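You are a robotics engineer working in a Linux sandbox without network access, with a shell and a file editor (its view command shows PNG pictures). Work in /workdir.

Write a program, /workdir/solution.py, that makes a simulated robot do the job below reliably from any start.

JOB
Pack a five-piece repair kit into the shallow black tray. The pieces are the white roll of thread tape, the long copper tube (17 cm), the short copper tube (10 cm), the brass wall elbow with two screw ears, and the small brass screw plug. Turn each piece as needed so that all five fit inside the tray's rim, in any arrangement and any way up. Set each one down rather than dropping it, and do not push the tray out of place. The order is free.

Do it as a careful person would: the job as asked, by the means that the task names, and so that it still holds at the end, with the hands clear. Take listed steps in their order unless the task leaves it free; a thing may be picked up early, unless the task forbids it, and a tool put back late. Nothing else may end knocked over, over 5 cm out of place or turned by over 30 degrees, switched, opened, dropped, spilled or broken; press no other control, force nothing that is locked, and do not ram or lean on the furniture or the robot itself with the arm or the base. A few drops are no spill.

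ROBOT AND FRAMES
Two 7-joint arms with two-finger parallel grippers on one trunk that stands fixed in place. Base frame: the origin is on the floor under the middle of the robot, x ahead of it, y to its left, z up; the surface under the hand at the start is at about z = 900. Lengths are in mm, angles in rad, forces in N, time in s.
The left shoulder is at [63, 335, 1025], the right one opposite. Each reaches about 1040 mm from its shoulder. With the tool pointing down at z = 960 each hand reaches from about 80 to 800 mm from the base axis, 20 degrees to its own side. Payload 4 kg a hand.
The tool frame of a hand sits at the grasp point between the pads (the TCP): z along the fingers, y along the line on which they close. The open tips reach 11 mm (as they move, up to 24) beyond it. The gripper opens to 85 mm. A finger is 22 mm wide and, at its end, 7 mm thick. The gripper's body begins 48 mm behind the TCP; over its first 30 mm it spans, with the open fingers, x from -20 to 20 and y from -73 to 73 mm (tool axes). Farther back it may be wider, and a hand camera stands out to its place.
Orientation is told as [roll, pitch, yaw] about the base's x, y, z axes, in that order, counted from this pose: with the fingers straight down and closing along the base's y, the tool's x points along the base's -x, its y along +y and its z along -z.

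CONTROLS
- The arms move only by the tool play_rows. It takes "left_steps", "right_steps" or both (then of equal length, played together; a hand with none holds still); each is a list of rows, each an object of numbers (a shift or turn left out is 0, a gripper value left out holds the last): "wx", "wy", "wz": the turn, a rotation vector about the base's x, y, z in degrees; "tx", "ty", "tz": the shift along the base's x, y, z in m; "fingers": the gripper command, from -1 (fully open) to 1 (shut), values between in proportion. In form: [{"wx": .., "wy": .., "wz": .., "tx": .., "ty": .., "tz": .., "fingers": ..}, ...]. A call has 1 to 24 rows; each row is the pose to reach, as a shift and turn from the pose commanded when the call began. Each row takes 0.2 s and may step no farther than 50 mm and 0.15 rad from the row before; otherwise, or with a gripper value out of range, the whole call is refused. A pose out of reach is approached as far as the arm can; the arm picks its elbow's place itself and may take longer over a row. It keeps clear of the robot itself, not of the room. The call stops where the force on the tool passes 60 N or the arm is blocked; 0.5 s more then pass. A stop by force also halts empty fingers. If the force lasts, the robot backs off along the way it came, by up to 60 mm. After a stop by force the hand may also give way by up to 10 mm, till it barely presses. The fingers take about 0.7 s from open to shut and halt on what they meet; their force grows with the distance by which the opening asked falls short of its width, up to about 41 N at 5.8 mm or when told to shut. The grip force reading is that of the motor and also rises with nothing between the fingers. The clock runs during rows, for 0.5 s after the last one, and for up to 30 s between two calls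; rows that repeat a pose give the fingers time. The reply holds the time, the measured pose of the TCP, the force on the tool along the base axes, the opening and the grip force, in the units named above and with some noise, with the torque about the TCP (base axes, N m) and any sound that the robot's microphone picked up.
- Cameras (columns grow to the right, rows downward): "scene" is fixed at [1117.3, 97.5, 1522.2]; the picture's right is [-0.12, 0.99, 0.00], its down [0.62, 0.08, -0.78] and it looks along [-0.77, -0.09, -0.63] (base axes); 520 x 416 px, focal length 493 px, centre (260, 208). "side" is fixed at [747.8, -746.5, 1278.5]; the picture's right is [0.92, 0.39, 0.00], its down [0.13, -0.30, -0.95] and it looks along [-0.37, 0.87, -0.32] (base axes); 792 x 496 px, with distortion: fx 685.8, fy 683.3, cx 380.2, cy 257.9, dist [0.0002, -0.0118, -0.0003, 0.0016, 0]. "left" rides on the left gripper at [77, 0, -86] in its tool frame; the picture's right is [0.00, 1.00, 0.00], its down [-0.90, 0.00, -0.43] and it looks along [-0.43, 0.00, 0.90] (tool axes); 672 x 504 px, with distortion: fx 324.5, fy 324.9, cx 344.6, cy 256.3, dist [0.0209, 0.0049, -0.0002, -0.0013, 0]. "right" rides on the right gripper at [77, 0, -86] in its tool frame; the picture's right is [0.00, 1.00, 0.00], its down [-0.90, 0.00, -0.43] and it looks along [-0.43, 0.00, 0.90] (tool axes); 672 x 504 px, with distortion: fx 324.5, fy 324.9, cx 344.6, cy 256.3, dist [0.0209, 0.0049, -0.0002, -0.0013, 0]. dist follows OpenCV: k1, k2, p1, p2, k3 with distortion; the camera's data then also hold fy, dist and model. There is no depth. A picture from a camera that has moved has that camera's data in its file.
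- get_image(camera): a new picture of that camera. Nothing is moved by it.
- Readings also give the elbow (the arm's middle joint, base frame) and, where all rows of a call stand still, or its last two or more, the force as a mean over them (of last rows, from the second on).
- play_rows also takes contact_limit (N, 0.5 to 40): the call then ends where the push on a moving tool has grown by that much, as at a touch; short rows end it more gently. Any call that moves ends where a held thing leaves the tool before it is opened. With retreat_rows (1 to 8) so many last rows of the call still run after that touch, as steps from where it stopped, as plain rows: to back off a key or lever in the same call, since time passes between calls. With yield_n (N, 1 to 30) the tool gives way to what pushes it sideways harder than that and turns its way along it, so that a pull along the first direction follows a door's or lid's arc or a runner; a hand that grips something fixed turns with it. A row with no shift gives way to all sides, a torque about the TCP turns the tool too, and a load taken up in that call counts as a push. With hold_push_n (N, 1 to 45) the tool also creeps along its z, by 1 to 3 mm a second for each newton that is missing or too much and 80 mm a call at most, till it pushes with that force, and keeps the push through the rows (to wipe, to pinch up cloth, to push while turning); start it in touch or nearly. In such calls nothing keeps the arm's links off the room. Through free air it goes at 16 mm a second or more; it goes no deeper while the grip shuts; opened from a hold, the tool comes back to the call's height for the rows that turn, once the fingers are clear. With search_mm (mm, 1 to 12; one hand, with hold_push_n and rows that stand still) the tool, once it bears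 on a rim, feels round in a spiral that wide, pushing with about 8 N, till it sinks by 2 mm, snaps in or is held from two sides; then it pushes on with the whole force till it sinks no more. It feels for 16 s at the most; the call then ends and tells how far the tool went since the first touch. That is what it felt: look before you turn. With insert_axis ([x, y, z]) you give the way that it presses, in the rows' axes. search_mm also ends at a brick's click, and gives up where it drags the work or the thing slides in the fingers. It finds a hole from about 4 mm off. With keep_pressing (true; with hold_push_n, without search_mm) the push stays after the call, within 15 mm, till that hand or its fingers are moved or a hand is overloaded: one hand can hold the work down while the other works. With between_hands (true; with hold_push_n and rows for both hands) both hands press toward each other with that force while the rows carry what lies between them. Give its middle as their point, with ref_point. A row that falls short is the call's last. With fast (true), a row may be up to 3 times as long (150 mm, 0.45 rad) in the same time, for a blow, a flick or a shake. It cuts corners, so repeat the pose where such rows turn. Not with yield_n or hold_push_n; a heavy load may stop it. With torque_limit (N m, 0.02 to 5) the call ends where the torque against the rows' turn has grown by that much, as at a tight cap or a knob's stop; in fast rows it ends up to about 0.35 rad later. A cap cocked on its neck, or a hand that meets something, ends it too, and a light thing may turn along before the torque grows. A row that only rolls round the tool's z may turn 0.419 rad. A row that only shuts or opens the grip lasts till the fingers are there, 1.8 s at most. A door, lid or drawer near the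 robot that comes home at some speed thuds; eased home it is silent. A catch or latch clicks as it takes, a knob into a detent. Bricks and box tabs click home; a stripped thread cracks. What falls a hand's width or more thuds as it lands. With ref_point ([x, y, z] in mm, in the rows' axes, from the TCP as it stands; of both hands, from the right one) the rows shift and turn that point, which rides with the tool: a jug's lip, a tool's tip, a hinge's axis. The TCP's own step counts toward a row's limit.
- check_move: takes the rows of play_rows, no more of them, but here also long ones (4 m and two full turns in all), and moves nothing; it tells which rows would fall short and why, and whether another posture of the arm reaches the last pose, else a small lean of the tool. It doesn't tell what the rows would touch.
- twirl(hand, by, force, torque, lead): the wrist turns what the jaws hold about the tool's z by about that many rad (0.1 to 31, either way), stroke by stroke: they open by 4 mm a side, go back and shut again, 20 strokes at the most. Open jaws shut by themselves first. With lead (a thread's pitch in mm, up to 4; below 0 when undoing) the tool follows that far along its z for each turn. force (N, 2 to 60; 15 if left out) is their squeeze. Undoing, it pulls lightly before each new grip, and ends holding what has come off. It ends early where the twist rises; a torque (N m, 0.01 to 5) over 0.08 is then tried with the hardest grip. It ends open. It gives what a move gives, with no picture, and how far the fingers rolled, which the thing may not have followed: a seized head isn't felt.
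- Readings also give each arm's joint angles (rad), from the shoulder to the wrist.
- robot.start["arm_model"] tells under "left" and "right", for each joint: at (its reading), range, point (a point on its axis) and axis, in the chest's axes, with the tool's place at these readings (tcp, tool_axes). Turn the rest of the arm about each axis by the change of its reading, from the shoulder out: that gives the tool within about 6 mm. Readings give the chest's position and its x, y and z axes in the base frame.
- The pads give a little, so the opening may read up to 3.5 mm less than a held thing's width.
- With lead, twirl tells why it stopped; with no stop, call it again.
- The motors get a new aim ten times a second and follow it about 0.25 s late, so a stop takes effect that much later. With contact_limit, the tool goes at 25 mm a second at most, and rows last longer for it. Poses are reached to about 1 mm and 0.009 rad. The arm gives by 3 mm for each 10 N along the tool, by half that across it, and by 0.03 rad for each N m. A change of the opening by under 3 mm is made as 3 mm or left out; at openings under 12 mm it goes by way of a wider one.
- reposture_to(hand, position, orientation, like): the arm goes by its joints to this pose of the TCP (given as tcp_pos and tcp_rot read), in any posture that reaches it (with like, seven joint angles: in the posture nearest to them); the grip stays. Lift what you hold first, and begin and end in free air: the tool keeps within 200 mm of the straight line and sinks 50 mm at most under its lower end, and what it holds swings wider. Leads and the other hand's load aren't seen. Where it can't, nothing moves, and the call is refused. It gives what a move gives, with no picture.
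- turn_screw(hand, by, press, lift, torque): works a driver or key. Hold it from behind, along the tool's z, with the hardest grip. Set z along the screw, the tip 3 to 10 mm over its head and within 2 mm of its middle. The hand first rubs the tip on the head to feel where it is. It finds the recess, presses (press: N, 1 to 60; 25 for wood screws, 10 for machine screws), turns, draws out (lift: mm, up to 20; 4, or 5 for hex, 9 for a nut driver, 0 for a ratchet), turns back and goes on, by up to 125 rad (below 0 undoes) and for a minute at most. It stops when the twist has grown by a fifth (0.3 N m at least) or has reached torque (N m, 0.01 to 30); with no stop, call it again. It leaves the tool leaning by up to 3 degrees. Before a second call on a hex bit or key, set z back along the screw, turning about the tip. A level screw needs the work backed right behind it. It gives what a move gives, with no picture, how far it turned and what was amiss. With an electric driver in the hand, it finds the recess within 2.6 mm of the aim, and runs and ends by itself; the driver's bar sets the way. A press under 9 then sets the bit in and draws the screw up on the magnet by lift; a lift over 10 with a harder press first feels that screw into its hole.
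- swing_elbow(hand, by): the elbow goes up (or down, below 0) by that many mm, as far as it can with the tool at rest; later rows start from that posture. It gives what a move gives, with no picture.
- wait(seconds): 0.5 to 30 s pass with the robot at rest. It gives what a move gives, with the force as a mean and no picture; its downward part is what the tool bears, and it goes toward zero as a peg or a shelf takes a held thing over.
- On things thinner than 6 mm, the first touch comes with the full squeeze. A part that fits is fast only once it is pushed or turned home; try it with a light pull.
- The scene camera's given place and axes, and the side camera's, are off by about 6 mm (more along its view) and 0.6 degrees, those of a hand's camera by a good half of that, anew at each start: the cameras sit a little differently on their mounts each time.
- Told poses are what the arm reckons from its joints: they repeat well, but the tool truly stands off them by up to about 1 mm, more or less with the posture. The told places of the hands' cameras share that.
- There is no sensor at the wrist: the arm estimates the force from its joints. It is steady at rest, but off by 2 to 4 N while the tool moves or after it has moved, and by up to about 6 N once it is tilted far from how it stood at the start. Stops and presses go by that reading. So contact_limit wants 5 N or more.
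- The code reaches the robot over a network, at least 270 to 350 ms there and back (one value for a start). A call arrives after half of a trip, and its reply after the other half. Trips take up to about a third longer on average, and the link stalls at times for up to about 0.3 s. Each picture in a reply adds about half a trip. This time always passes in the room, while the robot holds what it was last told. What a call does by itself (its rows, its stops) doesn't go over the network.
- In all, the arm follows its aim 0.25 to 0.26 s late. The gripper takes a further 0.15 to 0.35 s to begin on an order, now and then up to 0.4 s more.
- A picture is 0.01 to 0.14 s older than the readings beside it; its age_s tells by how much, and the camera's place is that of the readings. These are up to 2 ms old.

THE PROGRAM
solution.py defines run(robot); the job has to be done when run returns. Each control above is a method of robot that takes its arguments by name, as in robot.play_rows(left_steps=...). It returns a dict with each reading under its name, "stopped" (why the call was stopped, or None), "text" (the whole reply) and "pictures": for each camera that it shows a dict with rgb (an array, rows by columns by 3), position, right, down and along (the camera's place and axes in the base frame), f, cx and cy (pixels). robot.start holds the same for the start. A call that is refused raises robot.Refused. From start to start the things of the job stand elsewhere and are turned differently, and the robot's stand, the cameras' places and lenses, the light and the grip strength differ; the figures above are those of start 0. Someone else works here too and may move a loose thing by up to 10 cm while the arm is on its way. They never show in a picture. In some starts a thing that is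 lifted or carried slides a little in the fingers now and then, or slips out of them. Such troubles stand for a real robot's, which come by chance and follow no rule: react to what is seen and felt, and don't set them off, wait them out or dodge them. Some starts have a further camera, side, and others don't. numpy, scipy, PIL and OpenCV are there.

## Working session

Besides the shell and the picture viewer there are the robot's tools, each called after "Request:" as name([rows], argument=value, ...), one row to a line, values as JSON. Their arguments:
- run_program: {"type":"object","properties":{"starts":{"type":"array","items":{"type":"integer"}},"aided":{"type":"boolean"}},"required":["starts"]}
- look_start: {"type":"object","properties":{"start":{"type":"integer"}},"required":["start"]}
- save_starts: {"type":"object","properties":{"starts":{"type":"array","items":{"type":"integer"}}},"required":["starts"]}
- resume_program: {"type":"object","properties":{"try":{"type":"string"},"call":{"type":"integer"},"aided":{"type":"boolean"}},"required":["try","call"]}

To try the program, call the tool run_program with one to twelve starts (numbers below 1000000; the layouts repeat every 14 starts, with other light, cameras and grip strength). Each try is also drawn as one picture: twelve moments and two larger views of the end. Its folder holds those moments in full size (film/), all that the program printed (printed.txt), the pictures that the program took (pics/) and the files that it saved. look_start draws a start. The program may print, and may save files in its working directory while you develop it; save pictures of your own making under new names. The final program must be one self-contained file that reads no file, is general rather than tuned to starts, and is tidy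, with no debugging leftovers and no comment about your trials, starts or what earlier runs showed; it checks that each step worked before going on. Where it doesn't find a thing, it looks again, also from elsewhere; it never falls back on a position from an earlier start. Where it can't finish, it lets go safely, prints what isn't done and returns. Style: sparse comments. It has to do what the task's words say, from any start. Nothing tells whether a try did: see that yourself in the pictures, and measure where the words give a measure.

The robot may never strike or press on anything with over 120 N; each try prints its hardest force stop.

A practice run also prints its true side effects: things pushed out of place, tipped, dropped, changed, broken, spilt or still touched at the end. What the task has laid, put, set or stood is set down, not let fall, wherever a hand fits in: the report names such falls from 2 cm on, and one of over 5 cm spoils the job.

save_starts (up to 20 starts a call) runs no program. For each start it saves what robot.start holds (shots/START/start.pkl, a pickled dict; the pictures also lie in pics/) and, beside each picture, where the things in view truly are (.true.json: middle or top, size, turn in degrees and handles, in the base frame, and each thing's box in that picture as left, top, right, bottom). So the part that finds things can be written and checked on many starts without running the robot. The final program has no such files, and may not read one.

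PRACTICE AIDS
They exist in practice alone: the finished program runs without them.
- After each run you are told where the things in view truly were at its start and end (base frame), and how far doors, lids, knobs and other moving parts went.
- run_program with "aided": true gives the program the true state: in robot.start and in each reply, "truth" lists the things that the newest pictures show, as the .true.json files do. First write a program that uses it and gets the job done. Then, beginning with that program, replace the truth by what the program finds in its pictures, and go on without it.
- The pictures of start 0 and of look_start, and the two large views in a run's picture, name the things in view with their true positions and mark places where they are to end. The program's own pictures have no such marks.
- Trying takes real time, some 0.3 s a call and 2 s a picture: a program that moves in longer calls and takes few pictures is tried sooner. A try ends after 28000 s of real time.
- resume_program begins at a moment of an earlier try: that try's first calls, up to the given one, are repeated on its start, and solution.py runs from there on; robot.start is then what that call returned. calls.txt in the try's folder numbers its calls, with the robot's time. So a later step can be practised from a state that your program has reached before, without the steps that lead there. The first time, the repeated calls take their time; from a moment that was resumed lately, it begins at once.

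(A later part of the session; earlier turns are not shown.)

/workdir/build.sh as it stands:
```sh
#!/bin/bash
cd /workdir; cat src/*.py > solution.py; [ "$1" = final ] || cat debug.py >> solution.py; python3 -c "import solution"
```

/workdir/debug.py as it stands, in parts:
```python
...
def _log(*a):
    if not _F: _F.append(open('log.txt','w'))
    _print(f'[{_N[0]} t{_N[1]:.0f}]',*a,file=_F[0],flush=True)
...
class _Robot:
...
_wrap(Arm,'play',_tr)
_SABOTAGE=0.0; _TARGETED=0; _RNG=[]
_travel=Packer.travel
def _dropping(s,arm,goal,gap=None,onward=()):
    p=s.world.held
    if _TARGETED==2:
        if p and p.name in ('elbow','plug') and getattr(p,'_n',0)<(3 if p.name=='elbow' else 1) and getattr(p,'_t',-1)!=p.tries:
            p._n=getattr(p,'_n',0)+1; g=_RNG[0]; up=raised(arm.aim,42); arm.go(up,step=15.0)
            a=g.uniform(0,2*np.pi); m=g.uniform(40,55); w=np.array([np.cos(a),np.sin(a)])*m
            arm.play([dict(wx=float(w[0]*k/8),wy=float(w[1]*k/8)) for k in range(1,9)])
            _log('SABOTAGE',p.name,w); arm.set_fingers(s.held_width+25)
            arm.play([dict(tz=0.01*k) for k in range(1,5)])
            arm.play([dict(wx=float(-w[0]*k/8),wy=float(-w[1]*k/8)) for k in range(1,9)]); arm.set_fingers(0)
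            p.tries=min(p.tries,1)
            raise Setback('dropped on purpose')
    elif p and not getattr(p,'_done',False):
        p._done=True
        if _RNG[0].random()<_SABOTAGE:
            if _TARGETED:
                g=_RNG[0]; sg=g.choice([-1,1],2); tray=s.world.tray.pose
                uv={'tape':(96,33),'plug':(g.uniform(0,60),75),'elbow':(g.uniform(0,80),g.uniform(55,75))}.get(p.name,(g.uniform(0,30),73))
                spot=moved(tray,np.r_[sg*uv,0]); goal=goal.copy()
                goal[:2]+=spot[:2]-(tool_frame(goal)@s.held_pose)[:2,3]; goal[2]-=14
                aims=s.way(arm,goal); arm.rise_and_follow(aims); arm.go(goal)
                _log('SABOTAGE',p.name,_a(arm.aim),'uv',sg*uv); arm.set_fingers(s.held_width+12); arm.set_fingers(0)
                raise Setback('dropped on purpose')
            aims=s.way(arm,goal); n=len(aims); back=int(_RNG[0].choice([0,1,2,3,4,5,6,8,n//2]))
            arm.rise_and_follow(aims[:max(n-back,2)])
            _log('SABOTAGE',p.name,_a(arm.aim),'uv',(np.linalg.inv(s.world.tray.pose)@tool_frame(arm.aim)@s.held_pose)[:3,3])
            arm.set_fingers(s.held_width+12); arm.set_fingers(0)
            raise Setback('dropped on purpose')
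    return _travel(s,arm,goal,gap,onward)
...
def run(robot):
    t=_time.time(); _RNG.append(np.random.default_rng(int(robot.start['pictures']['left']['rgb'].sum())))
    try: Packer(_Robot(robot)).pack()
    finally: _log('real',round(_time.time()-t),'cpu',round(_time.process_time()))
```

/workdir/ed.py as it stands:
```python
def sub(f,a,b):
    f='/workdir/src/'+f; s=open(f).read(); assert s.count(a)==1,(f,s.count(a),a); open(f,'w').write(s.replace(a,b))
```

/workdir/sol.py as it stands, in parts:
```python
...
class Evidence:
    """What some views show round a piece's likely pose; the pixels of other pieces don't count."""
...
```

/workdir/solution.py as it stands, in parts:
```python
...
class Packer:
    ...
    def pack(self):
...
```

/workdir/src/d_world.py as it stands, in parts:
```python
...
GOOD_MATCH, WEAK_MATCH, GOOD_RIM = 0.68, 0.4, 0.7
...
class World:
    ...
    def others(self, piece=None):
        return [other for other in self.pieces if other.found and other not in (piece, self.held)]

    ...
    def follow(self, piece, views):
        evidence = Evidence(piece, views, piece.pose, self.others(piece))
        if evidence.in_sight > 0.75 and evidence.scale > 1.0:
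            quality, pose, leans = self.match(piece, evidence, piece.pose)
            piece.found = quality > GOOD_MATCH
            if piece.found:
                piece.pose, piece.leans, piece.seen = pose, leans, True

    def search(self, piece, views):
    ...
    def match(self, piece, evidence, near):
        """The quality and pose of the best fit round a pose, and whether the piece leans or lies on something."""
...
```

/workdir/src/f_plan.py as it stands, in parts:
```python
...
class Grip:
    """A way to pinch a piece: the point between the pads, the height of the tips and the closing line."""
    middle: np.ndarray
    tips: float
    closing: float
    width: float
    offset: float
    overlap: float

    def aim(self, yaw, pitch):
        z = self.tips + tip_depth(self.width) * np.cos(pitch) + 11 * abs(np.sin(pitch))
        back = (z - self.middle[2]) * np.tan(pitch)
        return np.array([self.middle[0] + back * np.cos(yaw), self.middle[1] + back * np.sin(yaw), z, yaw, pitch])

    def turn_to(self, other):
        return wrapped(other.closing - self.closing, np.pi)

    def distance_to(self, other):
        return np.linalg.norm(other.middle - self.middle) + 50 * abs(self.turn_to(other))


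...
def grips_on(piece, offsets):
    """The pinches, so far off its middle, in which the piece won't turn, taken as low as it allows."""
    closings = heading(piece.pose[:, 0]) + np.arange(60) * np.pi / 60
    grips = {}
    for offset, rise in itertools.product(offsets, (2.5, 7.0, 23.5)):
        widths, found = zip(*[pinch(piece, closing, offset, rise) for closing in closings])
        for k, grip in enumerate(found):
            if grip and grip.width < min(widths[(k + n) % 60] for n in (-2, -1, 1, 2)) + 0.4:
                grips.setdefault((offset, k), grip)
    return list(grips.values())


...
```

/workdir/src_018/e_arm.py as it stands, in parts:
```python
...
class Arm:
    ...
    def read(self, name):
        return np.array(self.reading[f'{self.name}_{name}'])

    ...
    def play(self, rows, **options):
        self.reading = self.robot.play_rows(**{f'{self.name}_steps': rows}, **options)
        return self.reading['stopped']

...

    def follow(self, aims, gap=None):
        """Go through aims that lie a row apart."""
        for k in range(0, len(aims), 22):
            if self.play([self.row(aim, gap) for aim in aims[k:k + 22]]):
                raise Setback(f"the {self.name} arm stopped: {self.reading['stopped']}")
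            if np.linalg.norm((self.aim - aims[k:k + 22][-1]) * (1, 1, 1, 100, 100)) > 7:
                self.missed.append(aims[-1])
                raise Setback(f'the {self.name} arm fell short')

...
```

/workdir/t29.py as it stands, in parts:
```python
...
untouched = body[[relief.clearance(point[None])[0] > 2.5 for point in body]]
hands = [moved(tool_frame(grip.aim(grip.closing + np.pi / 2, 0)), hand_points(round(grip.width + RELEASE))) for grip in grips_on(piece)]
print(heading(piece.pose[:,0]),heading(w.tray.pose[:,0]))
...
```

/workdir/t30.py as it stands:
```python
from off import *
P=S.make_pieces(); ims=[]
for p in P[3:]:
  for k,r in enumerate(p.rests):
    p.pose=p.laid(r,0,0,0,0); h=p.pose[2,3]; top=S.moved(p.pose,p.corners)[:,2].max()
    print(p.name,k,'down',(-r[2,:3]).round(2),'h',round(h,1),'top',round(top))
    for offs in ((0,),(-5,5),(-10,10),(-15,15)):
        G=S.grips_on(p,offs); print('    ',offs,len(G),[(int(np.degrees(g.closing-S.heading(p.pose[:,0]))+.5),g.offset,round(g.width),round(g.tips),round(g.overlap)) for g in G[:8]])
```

View /workdir/pics/a1.png

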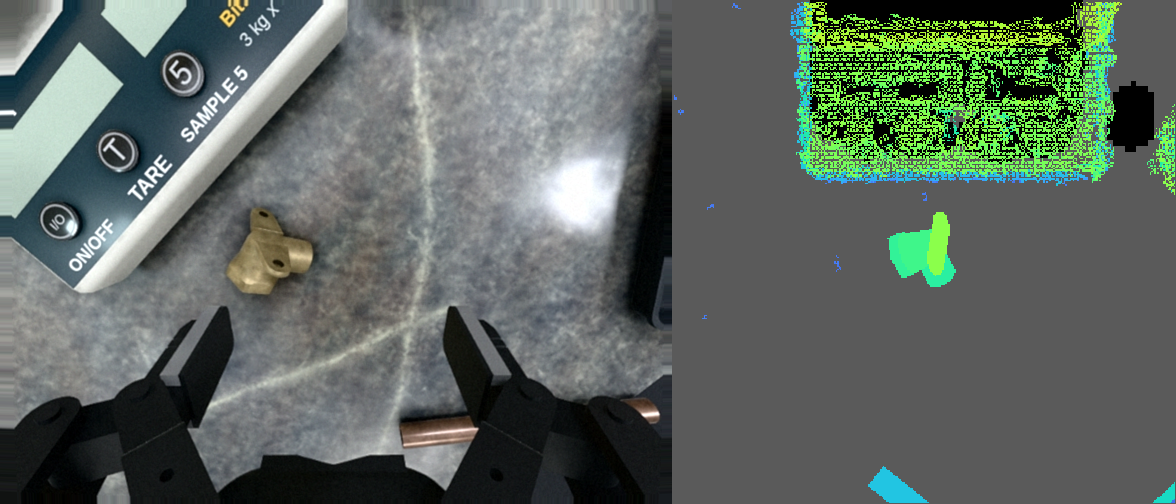

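```bash
cd /workdir; grep -n 'short tube' runs/019_start57/log.txt | sed -E 's/(long tube|tape|elbow) q[^;]*;//g' | cut -c1-170 | sed -n 8,30p; python3 - <<'E'
from ed import sub
sub('d_world.py','''        if evidence.in_sight > 0.75 and evidence.scale > 1.0:
            quality, pose, leans = self.match(piece, evidence, piece.pose)
            piece.found = quality > GOOD_MATCH
''','''        if evidence.in_sight > 0.75 and evidence.scale > 1.0:
            quality, pose, leans = self.match(piece, evidence, piece.pose)
            if np.linalg.norm((pose - piece.pose)[:3, 3]) > 5:
                quality, pose, leans = self.match(piece, Evidence(piece, views, pose, self.others(piece)), pose)
            piece.found = quality > GOOD_MATCH
''')
sub('e_arm.py','''    def follow(self, aims, gap=None):
        """Go through aims that lie a row apart."""
''','''    def level(self):
        """Take out any roll, which aims can't express."""
        steps = round(abs(self.read('tcp_rot')[0]) / 0.06)
        if steps:
            row = self.row(self.aim, None)
            self.play([{key: value * (k + 1) / steps for key, value in row.items()} for k in range(steps)])

    def follow(self, aims, gap=None):
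        """Go through aims that lie a row apart."""
        self.level()
''')
sub('f_plan.py','''    offset: float
    overlap: float
''','''    offset: float
    overlap: float
    steady: bool = True
''')
sub('f_plan.py','''                grips.setdefault((offset, k), grip)
''','''                grip.steady = grip.width < min(widths[k - 4], widths[k - 56]) + 0.4
                grips.setdefault((offset, k), grip)
''')
sub('f_plan.py','''        ease = 0.03 * min(slack, 40) + 0.2 * min(room_lifted, 24) + 0.3 * min(grip.overlap, 18) - 0.1 * grip.width \\
            - max(10 * pitch, -16 * pitch) - 0.02 * abs(grip.offset) - 0.3 * abs(aim[3] - arm.aim[3])
''','''        ease = grip.merit() + 0.03 * min(slack, 40) + 0.2 * min(room_lifted, 24) \\
            - max(10 * pitch, -16 * pitch) - 0.3 * abs(aim[3] - arm.aim[3])
''')
sub('f_plan.py','''    def turn_to(self, other):''','''    def merit(self):
        return 8 * self.steady + 0.3 * min(self.overlap, 18) - 0.1 * self.width - 0.02 * abs(self.offset)

    def turn_to(self, other):''')
E
sed -i 's/round(g.overlap)) for g in G\[:8\]/round(g.overlap)) for g in G if g.steady][:6/' t30.py; sed -i 's/\[:6\])/[:6])/' t30.py; grep -n 'print(.    ' t30.py; python3 t30.py | head -82 | awk '/^[ep]/{printf "\n%s %s: ",$1,$2; next}{sub(/^[^[]*/,""); printf "%s ",$0}' | tr -d ' ' | cut -c1-330
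```

```text
117:[615 t940] == short tube try 2
118:[622 t954] seen tray c1.66;  short tube q0.91 uv[39.8 29.5];   plug q0.00 LOST
119:[622 t954] PRINT short tube: there is no room to take it
8:        G=S.grips_on(p,offs); print('    ',offs,len(G),[(int(np.degrees(g.closing-S.heading(p.pose[:,0]))+.5),g.offset,round(g.width),round(g.tips),round(g.overlap)) for g in G if g.steady][:6])

elbow0:[(0,0,28,7,24),(60,0,28,24,8),(120,0,28,24,8)][(0,-5,28,7,24),(60,-5,28,24,8),(120,-5,28,24,8),(0,5,28,7,24),(60,5,28,24,8),(120,5,28,24,8)][(0,10,28,7,24)][]
elbow1:[][][(168,-10,30,2,10),(171,-10,29,2,21),(174,-10,29,2,19),(177,-10,29,2,17),(0,-10,21,24,6),(0,10,29,2,14)][(168,-15,29,2,21),(171,-15,29,2,21),(174,-15,29,2,19),(177,-15,29,2,17),(0,15,29,2,14),(3,15,29,2,13)]
elbow2:[][(93,-5,37,23,6),(87,5,37,23,6)][][]
elbow3:[][][][(18,-15,30,2,17),(21,-15,30,2,15)]
elbow4:[][][][(159,15,30,2,15),(162,15,30,2,16)]
elbow5:[][][][(174,15,32,2,9)]
elbow6:[][][][]
elbow7:[(102,0,39,3,25)][][][]
elbow8:[(78,0,39,3,25)][][][(72,-15,32,3,11)]
elbow9:[(90,0,32,2,31)][(90,-5,32,2,31),(90,5,32,2,31)][(0,-10,28,3,32),(3,-10,28,3,32),(9,-10,28,3,31),(90,-10,32,2,31),(90,10,32,2,31),(171,10,28,3,32)][(0,-15,28,3,32),(3,-15,28,3,32),(9,-15,28,3,31),(90,-15,32,2,31),(90,15,32,2,31),(171,15,28,3,32)]
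elbow10:[][][][(162,15,32,24,6)]
elbow11:[(87,0,40,2,20)][][][(18,-15,32,24,9)]
plug0:[(0,0,19,2,12),(3,0,19,2,12),(6,0,19,2,12),(9,0,19,2,12),(12,0,19,2,12),(15,0,19,2,12)][(0,-5,19,2,12),(3,-5,19,2,12),(6,-5,19,2,12),(9,-5,19,2,12),(12,-5,19,2,12),(15,-5,19,2,12)][][]
plug1:[(0,0,19,2,11),(90,0,26,2,14)][(0,-5,19,2,11),(90,-5,26,2,14),(90,5,26,2,14)][(0,-10,19,2,11)][(0,15,15,5,5)]
plug2:[(0,0,19,2,11),(90,0,26,2,15)][(0,-5,19,2,11),(90,-5,26,2,15),(90,5,26,2,15)][(0,-10,19,2,11)][]
plug3:[(0,0,19,2,11),(90,0,26,2,16)][(0,-5,19,2,11),(90,-5,26,2,16),(0,5,19,2,11),(90,5,26,2,16)][(0,-10,19,2,11),(0,10,19,2,11)][(0,15,18,3,8)]
plug4:[(0,0,19,2,11),(90,0,26,2,16)]
```

```bash
cd /workdir; sed -n '74,116p' runs/019_start57/log.txt | grep -E 'seen|==|PRINT' | sed -E 's/(tape|elbow) q[^;]*;//g' | cut -c1-170
```

```text
[320 t522] PRINT plug: the plug was not found
[320 t522] == short tube try 1
[328 t533] seen tray c0.00; short tube q0.97 [491. 402. 908.]; plug q0.00 LOST
[351 t578] seen tray c1.92; short tube q0.95 uv[39.7 29.4];   plug q0.00 LOST
[351 t578] == long tube try 1
[359 t591] seen tray c0.00; long tube q0.95 [439. 201. 908.]; plug q0.00 LOST
[383 t635] seen tray c1.96; long tube q0.93 uv[-2.4  9.4]; short tube q0.91 uv[39.6 29.8];   plug q0.00 LOST
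[383 t635] == plug try 4
[388 t640] seen tray c1.56; plug q0.05 LOST
[394 t648] seen tray c1.47; plug q0.59 LOST
[426 t691] seen tray c1.72; plug q0.00 LOST
[458 t730] seen tray c1.42; plug q0.21 LOST
[458 t730] PRINT plug: the plug was not found
[458 t730] == plug try 5
[465 t743] seen tray c0.82; long tube q0.86 uv[-1.1  7.8]; short tube q0.83 uv[43.9 28.6];  plug q0.00 LOST
[471 t750] seen tray c1.73;  plug q0.11 LOST
[503 t792] seen tray c1.69; plug q0.00 LOST
[535 t831] seen tray c1.45; plug q0.00 LOST
[535 t831] PRINT plug: the plug was not found
[535 t831] == plug try 6
[542 t843] seen tray c0.86; long tube q0.88 uv[2.3 9.2]; short tube q0.84 uv[49.  29.9];   plug q0.00 LOST
[548 t851] seen tray c1.34; plug q0.00 LOST
[583 t900] seen tray c1.68; plug q0.00 LOST
[615 t940] seen tray c1.42; plug q0.00 LOST
[615 t940] PRINT plug: the plug was not found
```

```bash
cd /workdir; sed -i 's/for grip in grips_on(piece)\]/for grip in grips_on(piece,[*piece.grip_offsets,*piece.spare_offsets])]; print(len(hands),piece.spare_offsets)/' t29.py; python3 t29.py | grep -v True; python3 t25.py 017_start45 235 'short tube' fresh
```

```text
5 (-5, 5)
1.933806921536305 1.9342720676421465
[2.8 2.  2.  2.  2.  2.2 2.2 2.  2.  2.2 2.2 2.  2.  2.  2.2 2.2 2.2 2.  2.8 2.2 2.2]
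[1 1 1 1 1 1 1 1 1 1 1 1 1 1 1 1 1 1 1 1 1]
[0. 0. 0. 0. 0. 0. 0. 0. 0. 0. 0. 0. 0. 0. 0. 0. 0. 2. 0. 0. 0.]
[2.8 2.  2.  2.2 2.2 2.  2.  2.  2.  2.  2.  2.  2.2 2.2 2.  2.  2.  2.  2.  2.  2. ]
[1 1 1 1 1 1 1 1 1 1 1 1 1 1 1 1 1 1 1 1 1]
[0.  0.  0.  0.  0.  0.  0.  0.  0.  0.  0.  0.  0.  0.  0.  0.  0.  0.  0.  0.  2.8]
True False [[-0.36, -0.93, 0.0, 503.8], [0.93, -0.36, 0.0, -95.13], [0.0, 0.0, 1.0, 908.8]] uv [  8.39 -72.79   8.  ]
3 [(np.float64(3.5), 16, 0, 3, 9), (np.float64(3.5), 16, -25, 3, 9), (np.float64(3.5), 16, 25, 3, 9)]
picks [] 0.3
push ('right', array([490.29, -28.59, 928.03,  -1.21,   0.  ]), array([ 524.03, -117.4 ,  928.03,   -1.21,    0.  ])) 2.1
```

```bash
cd /workdir; python3 - <<'E'
s=open('debug.py').read()
s=s.replace('''    try: Packer(_Robot(robot)).pack()''','''    global _TARGETED
    if _TARGETED==3: _TARGETED=int(_RNG[0].choice([1,2])); _log('MODE',_TARGETED)
    try: Packer(_Robot(robot)).pack()''')
s=s.replace("(3 if p.name=='elbow' else 1)","(2 if p.name=='elbow' else 1)")
open('debug.py','w').write(s)
E
./build.sh; sed -i 's/^_SABOTAGE=0.0; _TARGETED=0/_SABOTAGE=0.4; _TARGETED=3/' solution.py; grep -n '^_SABOTAGE' solution.py
```

```text
1688:_SABOTAGE=0.4; _TARGETED=3; _RNG=[]
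```

Request:
run_program(starts=[58,61,69,71,73,74,77,80], aided=true)

```text
start 58: the program ran to its end; ended at 377 s after 224 calls; force stops 0; side effects: none; picture: runs/020_start58/film.png
truly, at the start (base frame, mm): roll of thread tape middle [566.0, 67.0, 907.0], turned 118.0 degrees; tube tray top [437.0, 7.0, 904.0], turned 99.0 degrees; long copper tube middle [413.0, 255.0, 908.0], turned -88.0 degrees; short copper tube middle [414.0, 396.0, 908.0], turned 31.0 degrees; hex brass wall elbow middle [498.0, 192.0, 916.0], turned 156.0 degrees; brass test plug middle [587.0, -181.0, 913.0], turned -141.0 degrees; tube tray middle [437.0, 7.0, 911.0], turned 99.0 degrees; scale power key middle [685.0, 170.0, 947.0], slid to -0.0 (shut 0.0, open 2.0); tare key middle [685.0, 125.0, 947.0], slid to -0.0 (shut 0.0, open 2.0); sample key middle [685.0, 78.0, 947.0], slid to -0.0 (shut 0.0, open 2.0); new copper end cap middle [650.0, -81.0, 911.0], turned 110.0 degrees; sanding block middle [430.0, -330.0, 915.0], turned -85.0 degrees; new copper end cap middle [658.0, -59.0, 911.0], turned 60.0 degrees; tin of end caps middle [670.0, -75.0, 925.0], turned -90.0 degrees; new copper end cap middle [670.0, -75.0, 911.0], turned 160.0 degrees; new copper end cap middle [670.0, -96.0, 911.0], turned -90.0 degrees
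truly, at the end (base frame, mm): roll of thread tape middle [457.0, 57.0, 911.0], turned -46.0 degrees; tube tray top [437.0, 7.0, 904.0], turned 99.0 degrees; long copper tube middle [428.0, 2.0, 912.0], turned -80.0 degrees; short copper tube middle [403.0, 44.0, 912.0], turned -81.0 degrees; hex brass wall elbow middle [479.0, -47.0, 920.0], turned 99.0 degrees; brass test plug middle [405.0, -61.0, 913.0], turned 10.0 degrees; vice jaw middle [354.0, -670.0, 970.0], slid to 0.0 (shut 0.0, open 80.0); vice screw bar middle [280.0, -670.0, 946.0], turned to 0.0 degrees (shut 0.0, open 200.0); sanding block middle [430.0, -330.0, 915.0], turned -85.0 degrees; batch card middle [560.0, -470.0, 900.0], turned 0.0 degrees; hand cup brush middle [545.0, -343.0, 912.0], turned 82.0 degrees; copper coupling middle [639.0, 547.0, 909.0], turned -113.0 degrees; copper coupling middle [651.0, 512.0, 909.0], turned -67.0 degrees; copper coupling middle [657.0, 541.0, 909.0], turned -111.0 degrees; copper coupling middle [660.0, 570.0, 909.0], turned -109.0 degrees; copper slip coupling middle [668.0, 597.0, 909.0], turned -110.0 degrees
truly, parts that move: scale power key slides from 0 (shut) to 2 (open) mm: -0 at the start, -0 to -0 on the way, -0 at the end; tare key slides from 0 (shut) to 2 (open) mm: -0 at the start, -0 to -0 on the way, -0 at the end; sample key slides from 0 (shut) to 2 (open) mm: -0 at the start, -0 to -0 on the way, -0 at the end; brusher spindle brush turns from 0 (shut) to 360 (open) degrees: 0 at the start, 0 to 0 on the way, 0 at the end; brusher switch turns from -11 (shut) to 11 (open) degrees: -11 at the start, -11 to -11 on the way, -11 at the end; vice jaw slides from 0 (shut) to 80 (open) mm: 0 at the start, 0 to 0 on the way, 0 at the end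; vice screw bar turns from 0 (shut) to 200 (open) degrees: 0 at the start, 0 to 0 on the way, 0 at the end
elbow: dropped on purpose
elbow: dropped on purpose
plug: dropped on purpose
All five pieces are in the tray.

start 61: the program ran to its end; ended at 493 s after 339 calls; force stops 0; side effects: none; picture: runs/020_start61/film.png
truly, at the start (base frame, mm): roll of thread tape middle [550.0, 53.0, 907.0], turned 84.0 degrees; tube tray top [441.0, -142.0, 904.0], turned 63.0 degrees; long copper tube middle [490.0, 116.0, 908.0], turned -172.0 degrees; short copper tube middle [384.0, 365.0, 908.0], turned 30.0 degrees; hex brass wall elbow middle [537.0, 188.0, 916.0], turned 157.0 degrees; brass test plug middle [721.0, -398.0, 913.0], turned -170.0 degrees; tube tray middle [441.0, -142.0, 911.0], turned 63.0 degrees; sanding block middle [430.0, -380.0, 915.0], turned -85.0 degrees; scale power key middle [685.0, 120.0, 947.0], slid to -0.0 (shut 0.0, open 2.0); tare key middle [685.0, 75.0, 947.0], slid to -0.0 (shut 0.0, open 2.0); sample key middle [685.0, 28.0, 947.0], slid to -0.0 (shut 0.0, open 2.0); new copper end cap middle [651.0, -131.0, 911.0], turned 110.0 degrees; new copper end cap middle [658.0, -108.0, 911.0], turned 60.0 degrees; tin of end caps middle [670.0, -125.0, 925.0], turned -90.0 degrees; new copper end cap middle [670.0, -125.0, 911.0], turned 160.0 degrees; hand cup brush middle [545.0, -393.0, 912.0], turned 82.0 degrees
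truly, at the end (base frame, mm): roll of thread tape middle [486.0, -116.0, 911.0], turned 52.0 degrees; tube tray top [441.0, -142.0, 904.0], turned 63.0 degrees; long copper tube middle [432.0, -137.0, 912.0], turned -117.0 degrees; short copper tube middle [384.0, 365.0, 908.0], turned 30.0 degrees; hex brass wall elbow middle [442.0, -211.0, 920.0], turned 63.0 degrees; brass test plug middle [756.0, -479.0, 909.0], turned 23.0 degrees; vice jaw middle [355.0, -720.0, 970.0], slid to 0.0 (shut 0.0, open 80.0); vice screw bar middle [280.0, -720.0, 946.0], turned to 0.0 degrees (shut 0.0, open 200.0); sanding block middle [430.0, -380.0, 915.0], turned -85.0 degrees; batch card middle [560.0, -520.0, 900.0], turned 0.0 degrees; hand cup brush middle [545.0, -393.0, 912.0], turned 82.0 degrees; copper coupling middle [639.0, 497.0, 909.0], turned -113.0 degrees; copper coupling middle [660.0, 520.0, 909.0], turned -109.0 degrees; copper coupling middle [657.0, 491.0, 909.0], turned -111.0 degrees; copper coupling middle [651.0, 462.0, 909.0], turned -67.0 degrees; copper slip coupling middle [668.0, 547.0, 909.0], turned -110.0 degrees
truly, parts that move: scale power key slides from 0 (shut) to 2 (open) mm: -0 at the start, -0 to -0 on the way, -0 at the end; tare key slides from 0 (shut) to 2 (open) mm: -0 at the start, -0 to -0 on the way, -0 at the end; sample key slides from 0 (shut) to 2 (open) mm: -0 at the start, -0 to -0 on the way, -0 at the end; brusher spindle brush turns from 0 (shut) to 360 (open) degrees: 0 at the start, 0 to 0 on the way, 0 at the end; brusher switch turns from -11 (shut) to 11 (open) degrees: -11 at the start, -11 to -11 on the way, -11 at the end; vice jaw slides from 0 (shut) to 80 (open) mm: 0 at the start, 0 to 0 on the way,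 0 at the end; vice screw bar turns from 0 (shut) to 200 (open) degrees: 0 at the start, 0 to 0 on the way, 0 at the end
m does not reach there
the right arm fell short
the right arm fell short
the right arm fell short
the right arm fell short
short tube: the right arm does not reach there
the right arm fell short
the right arm fell short
the right arm fell short
the right arm fell short
short tube: the right arm does not reach there
the right arm fell short
the right arm fell short
the right arm fell short
the right arm fell short
plug: the right arm does not reach there
the right arm fell short
the right arm fell short
the right arm fell short
the right arm fell short
plug: the right arm does not reach there
the right arm fell short
the right arm fell short
the right arm fell short
the right arm fell short
plug: the right arm does not reach there
the right arm fell short
the right arm fell short
the right arm fell short
the right arm fell short
short tube: the right arm does not reach there
the right arm fell short
the right arm fell short
the right arm fell short
the right arm fell short
short tube: the right arm does not reach there
the right arm fell short
the right arm fell short
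the right arm fell short
the right arm fell short
short tube: the right arm does not reach there
the right arm fell short
the right arm fell short
the right arm fell short
the right arm fell short
plug: the right arm does not reach there
the right arm fell short
the right arm fell short
the right arm fell short
the right arm fell short
short tube: the right arm does not reach there
the right arm fell short
the right arm fell short
the right arm fell short
the right arm fell short
long tube: the right arm does not reach there
the right arm fell short
the right arm fell short
the right arm fell short
the right arm fell short
long tube: the right arm does not reach there
the right arm fell short
the right arm fell short
the right arm fell short
the right arm fell short
long tube: the right arm does not reach there
the right arm fell short
the right arm fell short
the right arm fell short
the right arm fell short
long tube: the right arm does not reach there
the right arm fell short
the right arm fell short
the right arm fell short
the right arm fell short
long tube: the right arm does not reach there
the right arm fell short
the right arm fell short
the right arm fell short
the right arm fell short
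long tube: the right arm does not reach there
the right arm fell short
the right arm fell short
the right arm fell short
the right arm fell short
Not done: plug, short tube not seen lying in the tray.

start 69: the program ran to its end; ended at 422 s after 249 calls; force stops 0; side effects: none; picture: runs/020_start69/film.png
truly, at the start (base frame, mm): roll of thread tape middle [358.0, 222.0, 907.0], turned 12.0 degrees; tube tray top [385.0, -127.0, 904.0], turned -46.0 degrees; long copper tube middle [350.0, 86.0, 908.0], turned 52.0 degrees; short copper tube middle [477.0, 510.0, 908.0], turned -47.0 degrees; hex brass wall elbow middle [464.0, 196.0, 916.0], turned 30.0 degrees; brass test plug middle [615.0, -384.0, 913.0], turned 50.0 degrees; tube tray middle [385.0, -127.0, 911.0], turned -46.0 degrees; new copper end cap middle [601.0, -81.0, 911.0], turned 110.0 degrees; new copper end cap middle [620.0, -96.0, 911.0], turned -90.0 degrees; tin of end caps middle [620.0, -75.0, 925.0], turned -90.0 degrees; new copper end cap middle [608.0, -58.0, 911.0], turned 60.0 degrees; sanding block middle [380.0, -330.0, 915.0], turned -85.0 degrees; new copper end cap middle [620.0, -75.0, 911.0], turned 160.0 degrees; new copper end cap middle [639.0, -81.0, 911.0], turned -40.0 degrees; new copper end cap middle [632.0, -58.0, 911.0], turned 10.0 degrees; hand cup brush middle [495.0, -343.0, 912.0], turned 82.0 degrees
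truly, at the end (base frame, mm): roll of thread tape middle [335.0, -115.0, 911.0], turned 149.0 degrees; tube tray top [385.0, -127.0, 904.0], turned -46.0 degrees; long copper tube middle [332.0, -171.0, 908.0], turned -46.0 degrees; short copper tube middle [314.0, -186.0, 908.0], turned -45.0 degrees; hex brass wall elbow middle [404.0, -190.0, 920.0], turned -46.0 degrees; brass test plug middle [456.0, -146.0, 917.0], turned 98.0 degrees; vice jaw middle [305.0, -670.0, 970.0], slid to 0.0 (shut 0.0, open 80.0); vice screw bar middle [230.0, -670.0, 946.0], turned to 0.0 degrees (shut 0.0, open 200.0); batch card middle [510.0, -470.0, 900.0], turned 0.0 degrees; sanding block middle [380.0, -330.0, 915.0], turned -85.0 degrees; hand cup brush middle [495.0, -343.0, 912.0], turned 82.0 degrees; copper coupling middle [589.0, 547.0, 909.0], turned -113.0 degrees; copper coupling middle [601.0, 512.0, 909.0], turned -67.0 degrees; copper coupling middle [607.0, 541.0, 909.0], turned -111.0 degrees; copper coupling middle [610.0, 570.0, 909.0], turned -109.0 degrees; rubber stamp middle [630.0, -540.0, 939.0], turned -90.0 degrees
truly, parts that move: scale power key slides from 0 (shut) to 2 (open) mm: -0 at the start, -0 to -0 on the way, -0 at the end; brusher spindle brush turns from 0 (shut) to 360 (open) degrees: 0 at the start, 0 to 0 on the way, 0 at the end; brusher switch turns from -11 (shut) to 11 (open) degrees: -11 at the start, -11 to -11 on the way, -11 at the end; tare key slides from 0 (shut) to 2 (open) mm: -0 at the start, -0 to -0 on the way, -0 at the end; sample key slides from 0 (shut) to 2 (open) mm: -0 at the start, -0 to -0 on the way, -0 at the end; vice jaw slides from 0 (shut) to 80 (open) mm: 0 at the start, 0 to 0 on the way, 0 at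 the end; vice screw bar turns from 0 (shut) to 200 (open) degrees: 0 at the start, 0 to 0 on the way, 0 at the end
tape: the right arm stopped: stopped in row 7 (right hand): the held thing left the tool; the commanded pose is now the measured one
short tube: dropped on purpose
short tube: there is no room to take it
short tube: there is no room to take it
short tube: there is no room to take it
short tube: there is no room to take it
short tube: there is no room to take it
short tube: there is no room to take it
long tube: dropped on purpose
long tube: there is no room to take it
long tube: there is no room to take it
long tube: there is no room to take it
long tube: there is no room to take it
long tube: there is no room to take it
long tube: there is no room to take it
Not done: short tube, long tube not seen lying in the tray.

start 71: the program ran to its end; ended at 467 s after 266 calls; force stops 0; side effects: none; picture: runs/020_start71/film.png
truly, at the start (base frame, mm): roll of thread tape middle [499.0, -33.0, 907.0], turned 22.0 degrees; tube tray top [525.0, -199.0, 904.0], turned 89.0 degrees; long copper tube middle [438.0, 202.0, 908.0], turned 123.0 degrees; short copper tube middle [491.0, 403.0, 908.0], turned -36.0 degrees; hex brass wall elbow middle [391.0, -12.0, 916.0], turned -92.0 degrees; brass test plug middle [375.0, -264.0, 913.0], turned 53.0 degrees; tube tray middle [525.0, -199.0, 911.0], turned 89.0 degrees; sanding block middle [430.0, -380.0, 915.0], turned -85.0 degrees; tare key middle [685.0, 75.0, 947.0], slid to -0.0 (shut 0.0, open 2.0); scale power key middle [685.0, 120.0, 947.0], slid to -0.0 (shut 0.0, open 2.0); sample key middle [685.0, 28.0, 947.0], slid to -0.0 (shut 0.0, open 2.0); hand cup brush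 middle [545.0, -393.0, 912.0], turned 82.0 degrees; new copper end cap middle [650.0, -131.0, 911.0], turned 110.0 degrees; new copper end cap middle [658.0, -109.0, 911.0], turned 60.0 degrees; new copper end cap middle [670.0, -146.0, 911.0], turned -90.0 degrees; tin of end caps middle [670.0, -125.0, 925.0], turned -90.0 degrees
truly, at the end (base frame, mm): roll of thread tape middle [553.0, -157.0, 911.0], turned 33.0 degrees; tube tray top [525.0, -199.0, 904.0], turned 89.0 degrees; long copper tube middle [516.0, -201.0, 912.0], turned 88.0 degrees; short copper tube middle [496.0, -159.0, 912.0], turned -91.0 degrees; hex brass wall elbow middle [552.0, -256.0, 920.0], turned 45.0 degrees; brass test plug middle [484.0, -261.0, 917.0], turned -33.0 degrees; vice jaw middle [354.0, -720.0, 970.0], slid to 0.0 (shut 0.0, open 80.0); vice screw bar middle [280.0, -720.0, 946.0], turned to 0.0 degrees (shut 0.0, open 200.0); sanding block middle [430.0, -380.0, 915.0], turned -85.0 degrees; batch card middle [560.0, -520.0, 900.0], turned 0.0 degrees; hand cup brush middle [545.0, -393.0, 912.0], turned 82.0 degrees; copper coupling middle [639.0, 497.0, 909.0], turned -113.0 degrees; copper coupling middle [657.0, 491.0, 909.0], turned -111.0 degrees; copper coupling middle [651.0, 462.0, 909.0], turned -67.0 degrees; copper coupling middle [675.0, 484.0, 909.0], turned -112.0 degrees; copper coupling middle [674.0, 453.0, 909.0], turned -90.0 degrees
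truly, parts that move: tare key slides from 0 (shut) to 2 (open) mm: -0 at the start, -0 to -0 on the way, -0 at the end; scale power key slides from 0 (shut) to 2 (open) mm: -0 at the start, -0 to -0 on the way, -0 at the end; sample key slides from 0 (shut) to 2 (open) mm: -0 at the start, -0 to -0 on the way, -0 at the end; brusher spindle brush turns from 0 (shut) to 360 (open) degrees: 0 at the start, 0 to 0 on the way, 0 at the end; brusher switch turns from -11 (shut) to 11 (open) degrees: -11 at the start, -11 to -11 on the way, -11 at the end; vice jaw slides from 0 (shut) to 80 (open) mm: 0 at the start, 0 to 0 on the way, 0 at the end; vice screw bar turns from 0 (shut) to 200 (open) degrees: 0 at the start, 0 to 0 on the way, 0 at the end
elbow: dropped on purpose
plug: dropped on purpose
long tube: dropped on purpose
All five pieces are in the tray.

start 73: the program ran to its end; ended at 431 s after 244 calls; force stops 0; side effects: none; picture: runs/020_start73/film.png
truly, at the start (base frame, mm): roll of thread tape middle [514.0, 65.0, 907.0], turned 15.0 degrees; tube tray top [439.0, -129.0, 904.0], turned -69.0 degrees; long copper tube middle [437.0, 85.0, 908.0], turned 83.0 degrees; short copper tube middle [534.0, 369.0, 908.0], turned -170.0 degrees; hex brass wall elbow middle [539.0, 186.0, 916.0], turned -83.0 degrees; brass test plug middle [660.0, -445.0, 913.0], turned -128.0 degrees; tube tray middle [439.0, -129.0, 911.0], turned -69.0 degrees; sanding block middle [430.0, -380.0, 915.0], turned -85.0 degrees; hand cup brush middle [545.0, -393.0, 912.0], turned 82.0 degrees; new copper end cap middle [650.0, -131.0, 911.0], turned 110.0 degrees; scale power key middle [685.0, 120.0, 947.0], slid to -0.0 (shut 0.0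, open 2.0); tare key middle [685.0, 75.0, 947.0], slid to -0.0 (shut 0.0, open 2.0); new copper end cap middle [670.0, -146.0, 911.0], turned -90.0 degrees; tin of end caps middle [670.0, -125.0, 925.0], turned -90.0 degrees; sample key middle [685.0, 28.0, 947.0], slid to -0.0 (shut 0.0, open 2.0); new copper end cap middle [670.0, -125.0, 911.0], turned 160.0 degrees
truly, at the end (base frame, mm): roll of thread tape middle [448.0, -77.0, 911.0], turned 63.0 degrees; tube tray top [439.0, -129.0, 904.0], turned -69.0 degrees; long copper tube middle [430.0, -135.0, 912.0], turned -69.0 degrees; short copper tube middle [398.0, -102.0, 912.0], turned 111.0 degrees; hex brass wall elbow middle [485.0, -176.0, 920.0], turned -24.0 degrees; brass test plug middle [423.0, -201.0, 917.0], turned -122.0 degrees; vice jaw middle [354.0, -720.0, 970.0], slid to 0.0 (shut 0.0, open 80.0); vice screw bar middle [280.0, -720.0, 946.0], turned to 0.0 degrees (shut 0.0, open 200.0); sanding block middle [430.0, -380.0, 915.0], turned -85.0 degrees; batch card middle [560.0, -520.0, 900.0], turned 0.0 degrees; hand cup brush middle [545.0, -393.0, 912.0], turned 82.0 degrees; copper coupling middle [651.0, 462.0, 909.0], turned -67.0 degrees; rubber stamp middle [680.0, -590.0, 939.0], turned -90.0 degrees; copper coupling middle [673.0, 429.0, 909.0], turned 178.0 degrees; copper coupling middle [675.0, 406.0, 909.0], turned -90.0 degrees
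truly, parts that move: scale power key slides from 0 (shut) to 2 (open) mm: -0 at the start, -0 to -0 on the way, -0 at the end; tare key slides from 0 (shut) to 2 (open) mm: -0 at the start, -0 to -0 on the way, -0 at the end; sample key slides from 0 (shut) to 2 (open) mm: -0 at the start, -0 to -0 on the way, -0 at the end; brusher spindle brush turns from 0 (shut) to 360 (open) degrees: 0 at the start, 0 to 0 on the way, 0 at the end; brusher switch turns from -11 (shut) to 11 (open) degrees: -11 at the start, -11 to -11 on the way, -11 at the end; vice jaw slides from 0 (shut) to 80 (open) mm: 0 at the start, 0 to 0 on the way, 0 at the end; vice screw bar turns from 0 (shut) to 200 (open) degrees: 0 at the start, 0 to 0 on the way, 0 at the end
elbow: dropped on purpose
elbow: dropped on purpose
plug: dropped on purpose
All five pieces are in the tray.

start 74: the program ran to its end; ended at 538 s after 296 calls; force stops 0; side effects: none; picture: runs/020_start74/film.png
truly, at the start (base frame, mm): roll of thread tape middle [550.0, 68.0, 907.0], turned -115.0 degrees; tube tray top [500.0, -165.0, 904.0], turned -82.0 degrees; long copper tube middle [566.0, 13.0, 908.0], turned -2.0 degrees; short copper tube middle [448.0, 348.0, 908.0], turned -23.0 degrees; hex brass wall elbow middle [609.0, 210.0, 916.0], turned -37.0 degrees; brass test plug middle [642.0, -257.0, 913.0], turned -44.0 degrees; tube tray middle [500.0, -165.0, 911.0], turned -82.0 degrees; scale power key middle [735.0, 120.0, 947.0], slid to -0.0 (shut 0.0, open 2.0); sanding block middle [480.0, -380.0, 915.0], turned -85.0 degrees; tare key middle [735.0, 75.0, 947.0], slid to -0.0 (shut 0.0, open 2.0); sample key middle [735.0, 28.0, 947.0], slid to -0.0 (shut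 0.0, open 2.0); copper coupling middle [725.0, 406.0, 909.0], turned -90.0 degrees
truly, at the end (base frame, mm): roll of thread tape middle [522.0, -116.0, 911.0], turned 161.0 degrees; tube tray top [500.0, -165.0, 904.0], turned -82.0 degrees; long copper tube middle [491.0, -167.0, 912.0], turned -83.0 degrees; short copper tube middle [467.0, -128.0, 912.0], turned -82.0 degrees; hex brass wall elbow middle [728.0, 179.0, 921.0], turned 79.0 degrees; brass test plug middle [469.0, -232.0, 913.0], turned -82.0 degrees; vice jaw middle [404.0, -720.0, 970.0], slid to 0.0 (shut 0.0, open 80.0); vice screw bar middle [330.0, -720.0, 946.0], turned to 0.0 degrees (shut 0.0, open 200.0); sanding block middle [480.0, -380.0, 915.0], turned -85.0 degrees; batch card middle [610.0, -520.0, 900.0], turned 0.0 degrees; hand cup brush middle [595.0, -393.0, 912.0], turned 82.0 degrees
truly, parts that move: scale power key slides from 0 (shut) to 2 (open) mm: -0 at the start, -0 to -0 on the way, -0 at the end; tare key slides from 0 (shut) to 2 (open) mm: -0 at the start, -0 to -0 on the way, -0 at the end; sample key slides from 0 (shut) to 2 (open) mm: -0 at the start, -0 to -0 on the way, -0 at the end; brusher spindle brush turns from 0 (shut) to 360 (open) degrees: 0 at the start, 0 to 0 on the way, 0 at the end; brusher switch turns from -11 (shut) to 11 (open) degrees: -11 at the start, -11 to -11 on the way, -11 at the end; vice jaw slides from 0 (shut) to 80 (open) mm: 0 at the start, 0 to 0 on the way, 0 at the end; vice screw bar turns from 0 (shut) to 200 (open) degrees: 0 at the start, 0 to 0 on the way, 0 at the end
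elbow: dropped on purpose
elbow: dropped on purpose
elbow: it is no longer where it was seen
plug: dropped on purpose
Not done: elbow not seen lying in the tray.

start 77: the program ran to its end; ended at 803 s after 341 calls; force stops 0; side effects: none; picture: runs/020_start77/film.png
truly, at the start (base frame, mm): roll of thread tape middle [395.0, 228.0, 907.0], turned -61.0 degrees; tube tray top [480.0, -110.0, 904.0], turned -90.0 degrees; long copper tube middle [397.0, 82.0, 908.0], turned 137.0 degrees; short copper tube middle [574.0, 385.0, 908.0], turned -145.0 degrees; hex brass wall elbow middle [572.0, 222.0, 916.0], turned 101.0 degrees; brass test plug middle [692.0, -414.0, 913.0], turned 99.0 degrees; tube tray middle [480.0, -110.0, 911.0], turned -90.0 degrees; sanding block middle [430.0, -330.0, 915.0], turned -85.0 degrees; scale power key middle [685.0, 170.0, 947.0], slid to -0.0 (shut 0.0, open 2.0); tare key middle [685.0, 125.0, 947.0], slid to -0.0 (shut 0.0, open 2.0); sample key middle [685.0, 78.0, 947.0], slid to -0.0 (shut 0.0, open 2.0); hand cup brush middle [545.0, -343.0, 912.0], turned 82.0 degrees; new copper end cap middle [650.0, -81.0, 911.0], turned 110.0 degrees; new copper end cap middle [658.0, -59.0, 911.0], turned 60.0 degrees; tin of end caps middle [670.0, -75.0, 925.0], turned -90.0 degrees; new copper end cap middle [670.0, -96.0, 911.0], turned -90.0 degrees
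truly, at the end (base frame, mm): roll of thread tape middle [506.0, -65.0, 911.0], turned -102.0 degrees; tube tray top [480.0, -110.0, 904.0], turned -90.0 degrees; long copper tube middle [471.0, -112.0, 912.0], turned 90.0 degrees; short copper tube middle [450.0, -66.0, 912.0], turned -91.0 degrees; hex brass wall elbow middle [584.0, -158.0, 916.0], turned -75.0 degrees; brass test plug middle [444.0, -172.0, 913.0], turned -179.0 degrees; vice jaw middle [354.0, -670.0, 970.0], slid to 0.0 (shut 0.0, open 80.0); vice screw bar middle [280.0, -670.0, 946.0], turned to 0.0 degrees (shut 0.0, open 200.0); batch card middle [548.0, -472.0, 900.0], turned -1.0 degrees; sanding block middle [430.0, -330.0, 915.0], turned -85.0 degrees; hand cup brush middle [545.0, -343.0, 912.0], turned 82.0 degrees; copper coupling middle [639.0, 547.0, 909.0], turned -113.0 degrees; copper coupling middle [651.0, 512.0, 909.0], turned -67.0 degrees; copper coupling middle [657.0, 541.0, 909.0], turned -111.0 degrees; copper coupling middle [660.0, 570.0, 909.0], turned -109.0 degrees; rubber stamp middle [680.0, -540.0, 939.0], turned -90.0 degrees
truly, parts that move: scale power key slides from 0 (shut) to 2 (open) mm: -0 at the start, -0 to -0 on the way, -0 at the end; tare key slides from 0 (shut) to 2 (open) mm: -0 at the start, -0 to -0 on the way, -0 at the end; sample key slides from 0 (shut) to 2 (open) mm: -0 at the start, -0 to -0 on the way, -0 at the end; brusher spindle brush turns from 0 (shut) to 360 (open) degrees: 0 at the start, 0 to 0 on the way, 0 at the end; brusher switch turns from -11 (shut) to 11 (open) degrees: -11 at the start, -11 to -11 on the way, -11 at the end; vice jaw slides from 0 (shut) to 80 (open) mm: 0 at the start, 0 to 0 on the way, 0 at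 the end; vice screw bar turns from 0 (shut) to 200 (open) degrees: 0 at the start, 0 to 0 on the way, 0 at the end
elbow: dropped on purpose
elbow: dropped on purpose
plug: dropped on purpose
long tube: there is no room to set it down
elbow: the right arm stopped: stopped in row 2 (right hand): the held thing left the tool; the commanded pose is now the measured one
Not done: elbow not seen lying in the tray.

start 80: the program ran to its end; ended at 490 s after 292 calls; force stops 0; side effects: none; picture: runs/020_start80/film.png
truly, at the start (base frame, mm): roll of thread tape middle [539.0, 21.0, 907.0], turned 56.0 degrees; tube tray top [486.0, -178.0, 904.0], turned -2.0 degrees; long copper tube middle [530.0, -68.0, 908.0], turned 14.0 degrees; short copper tube middle [536.0, 370.0, 908.0], turned 114.0 degrees; hex brass wall elbow middle [591.0, 119.0, 916.0], turned -165.0 degrees; brass test plug middle [658.0, -279.0, 913.0], turned 121.0 degrees; tube tray middle [486.0, -178.0, 911.0], turned -2.0 degrees; sanding block middle [480.0, -430.0, 915.0], turned -85.0 degrees; hand cup brush middle [595.0, -443.0, 912.0], turned 82.0 degrees; new copper end cap middle [700.0, -181.0, 911.0], turned 110.0 degrees; new copper end cap middle [708.0, -159.0, 911.0], turned 60.0 degrees; tin of end caps middle [720.0, -175.0, 925.0], turned -90.0 degrees; new copper end cap middle [720.0, -196.0, 911.0], turned -90.0 degrees; scale power key middle [735.0, 70.0, 947.0], slid to -0.0 (shut 0.0, open 2.0); new copper end cap middle [720.0, -175.0, 911.0], turned 160.0 degrees; tare key middle [735.0, 25.0, 947.0], slid to -0.0 (shut 0.0, open 2.0)
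truly, at the end (base frame, mm): roll of thread tape middle [440.0, -204.0, 911.0], turned 79.0 degrees; tube tray top [486.0, -178.0, 904.0], turned -2.0 degrees; long copper tube middle [488.0, -169.0, 912.0], turned -2.0 degrees; short copper tube middle [444.0, -148.0, 912.0], turned -2.0 degrees; hex brass wall elbow middle [546.0, -213.0, 920.0], turned 177.0 degrees; brass test plug middle [549.0, -139.0, 913.0], turned -92.0 degrees; vice jaw middle [404.0, -770.0, 970.0], slid to 0.0 (shut 0.0, open 80.0); vice screw bar middle [330.0, -770.0, 946.0], turned to 0.0 degrees (shut 0.0, open 200.0); sanding block middle [480.0, -430.0, 915.0], turned -85.0 degrees; hand cup brush middle [595.0, -443.0, 912.0], turned 82.0 degrees; batch card middle [610.0, -570.0, 900.0], turned 0.0 degrees; copper coupling middle [689.0, 447.0, 909.0], turned -113.0 degrees
truly, parts that move: scale power key slides from 0 (shut) to 2 (open) mm: -0 at the start, -0 to -0 on the way, -0 at the end; tare key slides from 0 (shut) to 2 (open) mm: -0 at the start, -0 to -0 on the way, -0 at the end; brusher spindle brush turns from 0 (shut) to 360 (open) degrees: 0 at the start, 0 to 0 on the way, 0 at the end; vice jaw slides from 0 (shut) to 80 (open) mm: 0 at the start, 0 to 0 on the way, 0 at the end; vice screw bar turns from 0 (shut) to 200 (open) degrees: 0 at the start, 0 to 0 on the way, 0 at the end; sample key slides from 0 (shut) to 2 (open) mm: -0 at the start, -0 to -0 on the way, -0 at the end
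plug: dropped on purpose
plug: the tray is no longer where it was seen
plug: the tray is no longer where it was seen
All five pieces are in the tray.
```

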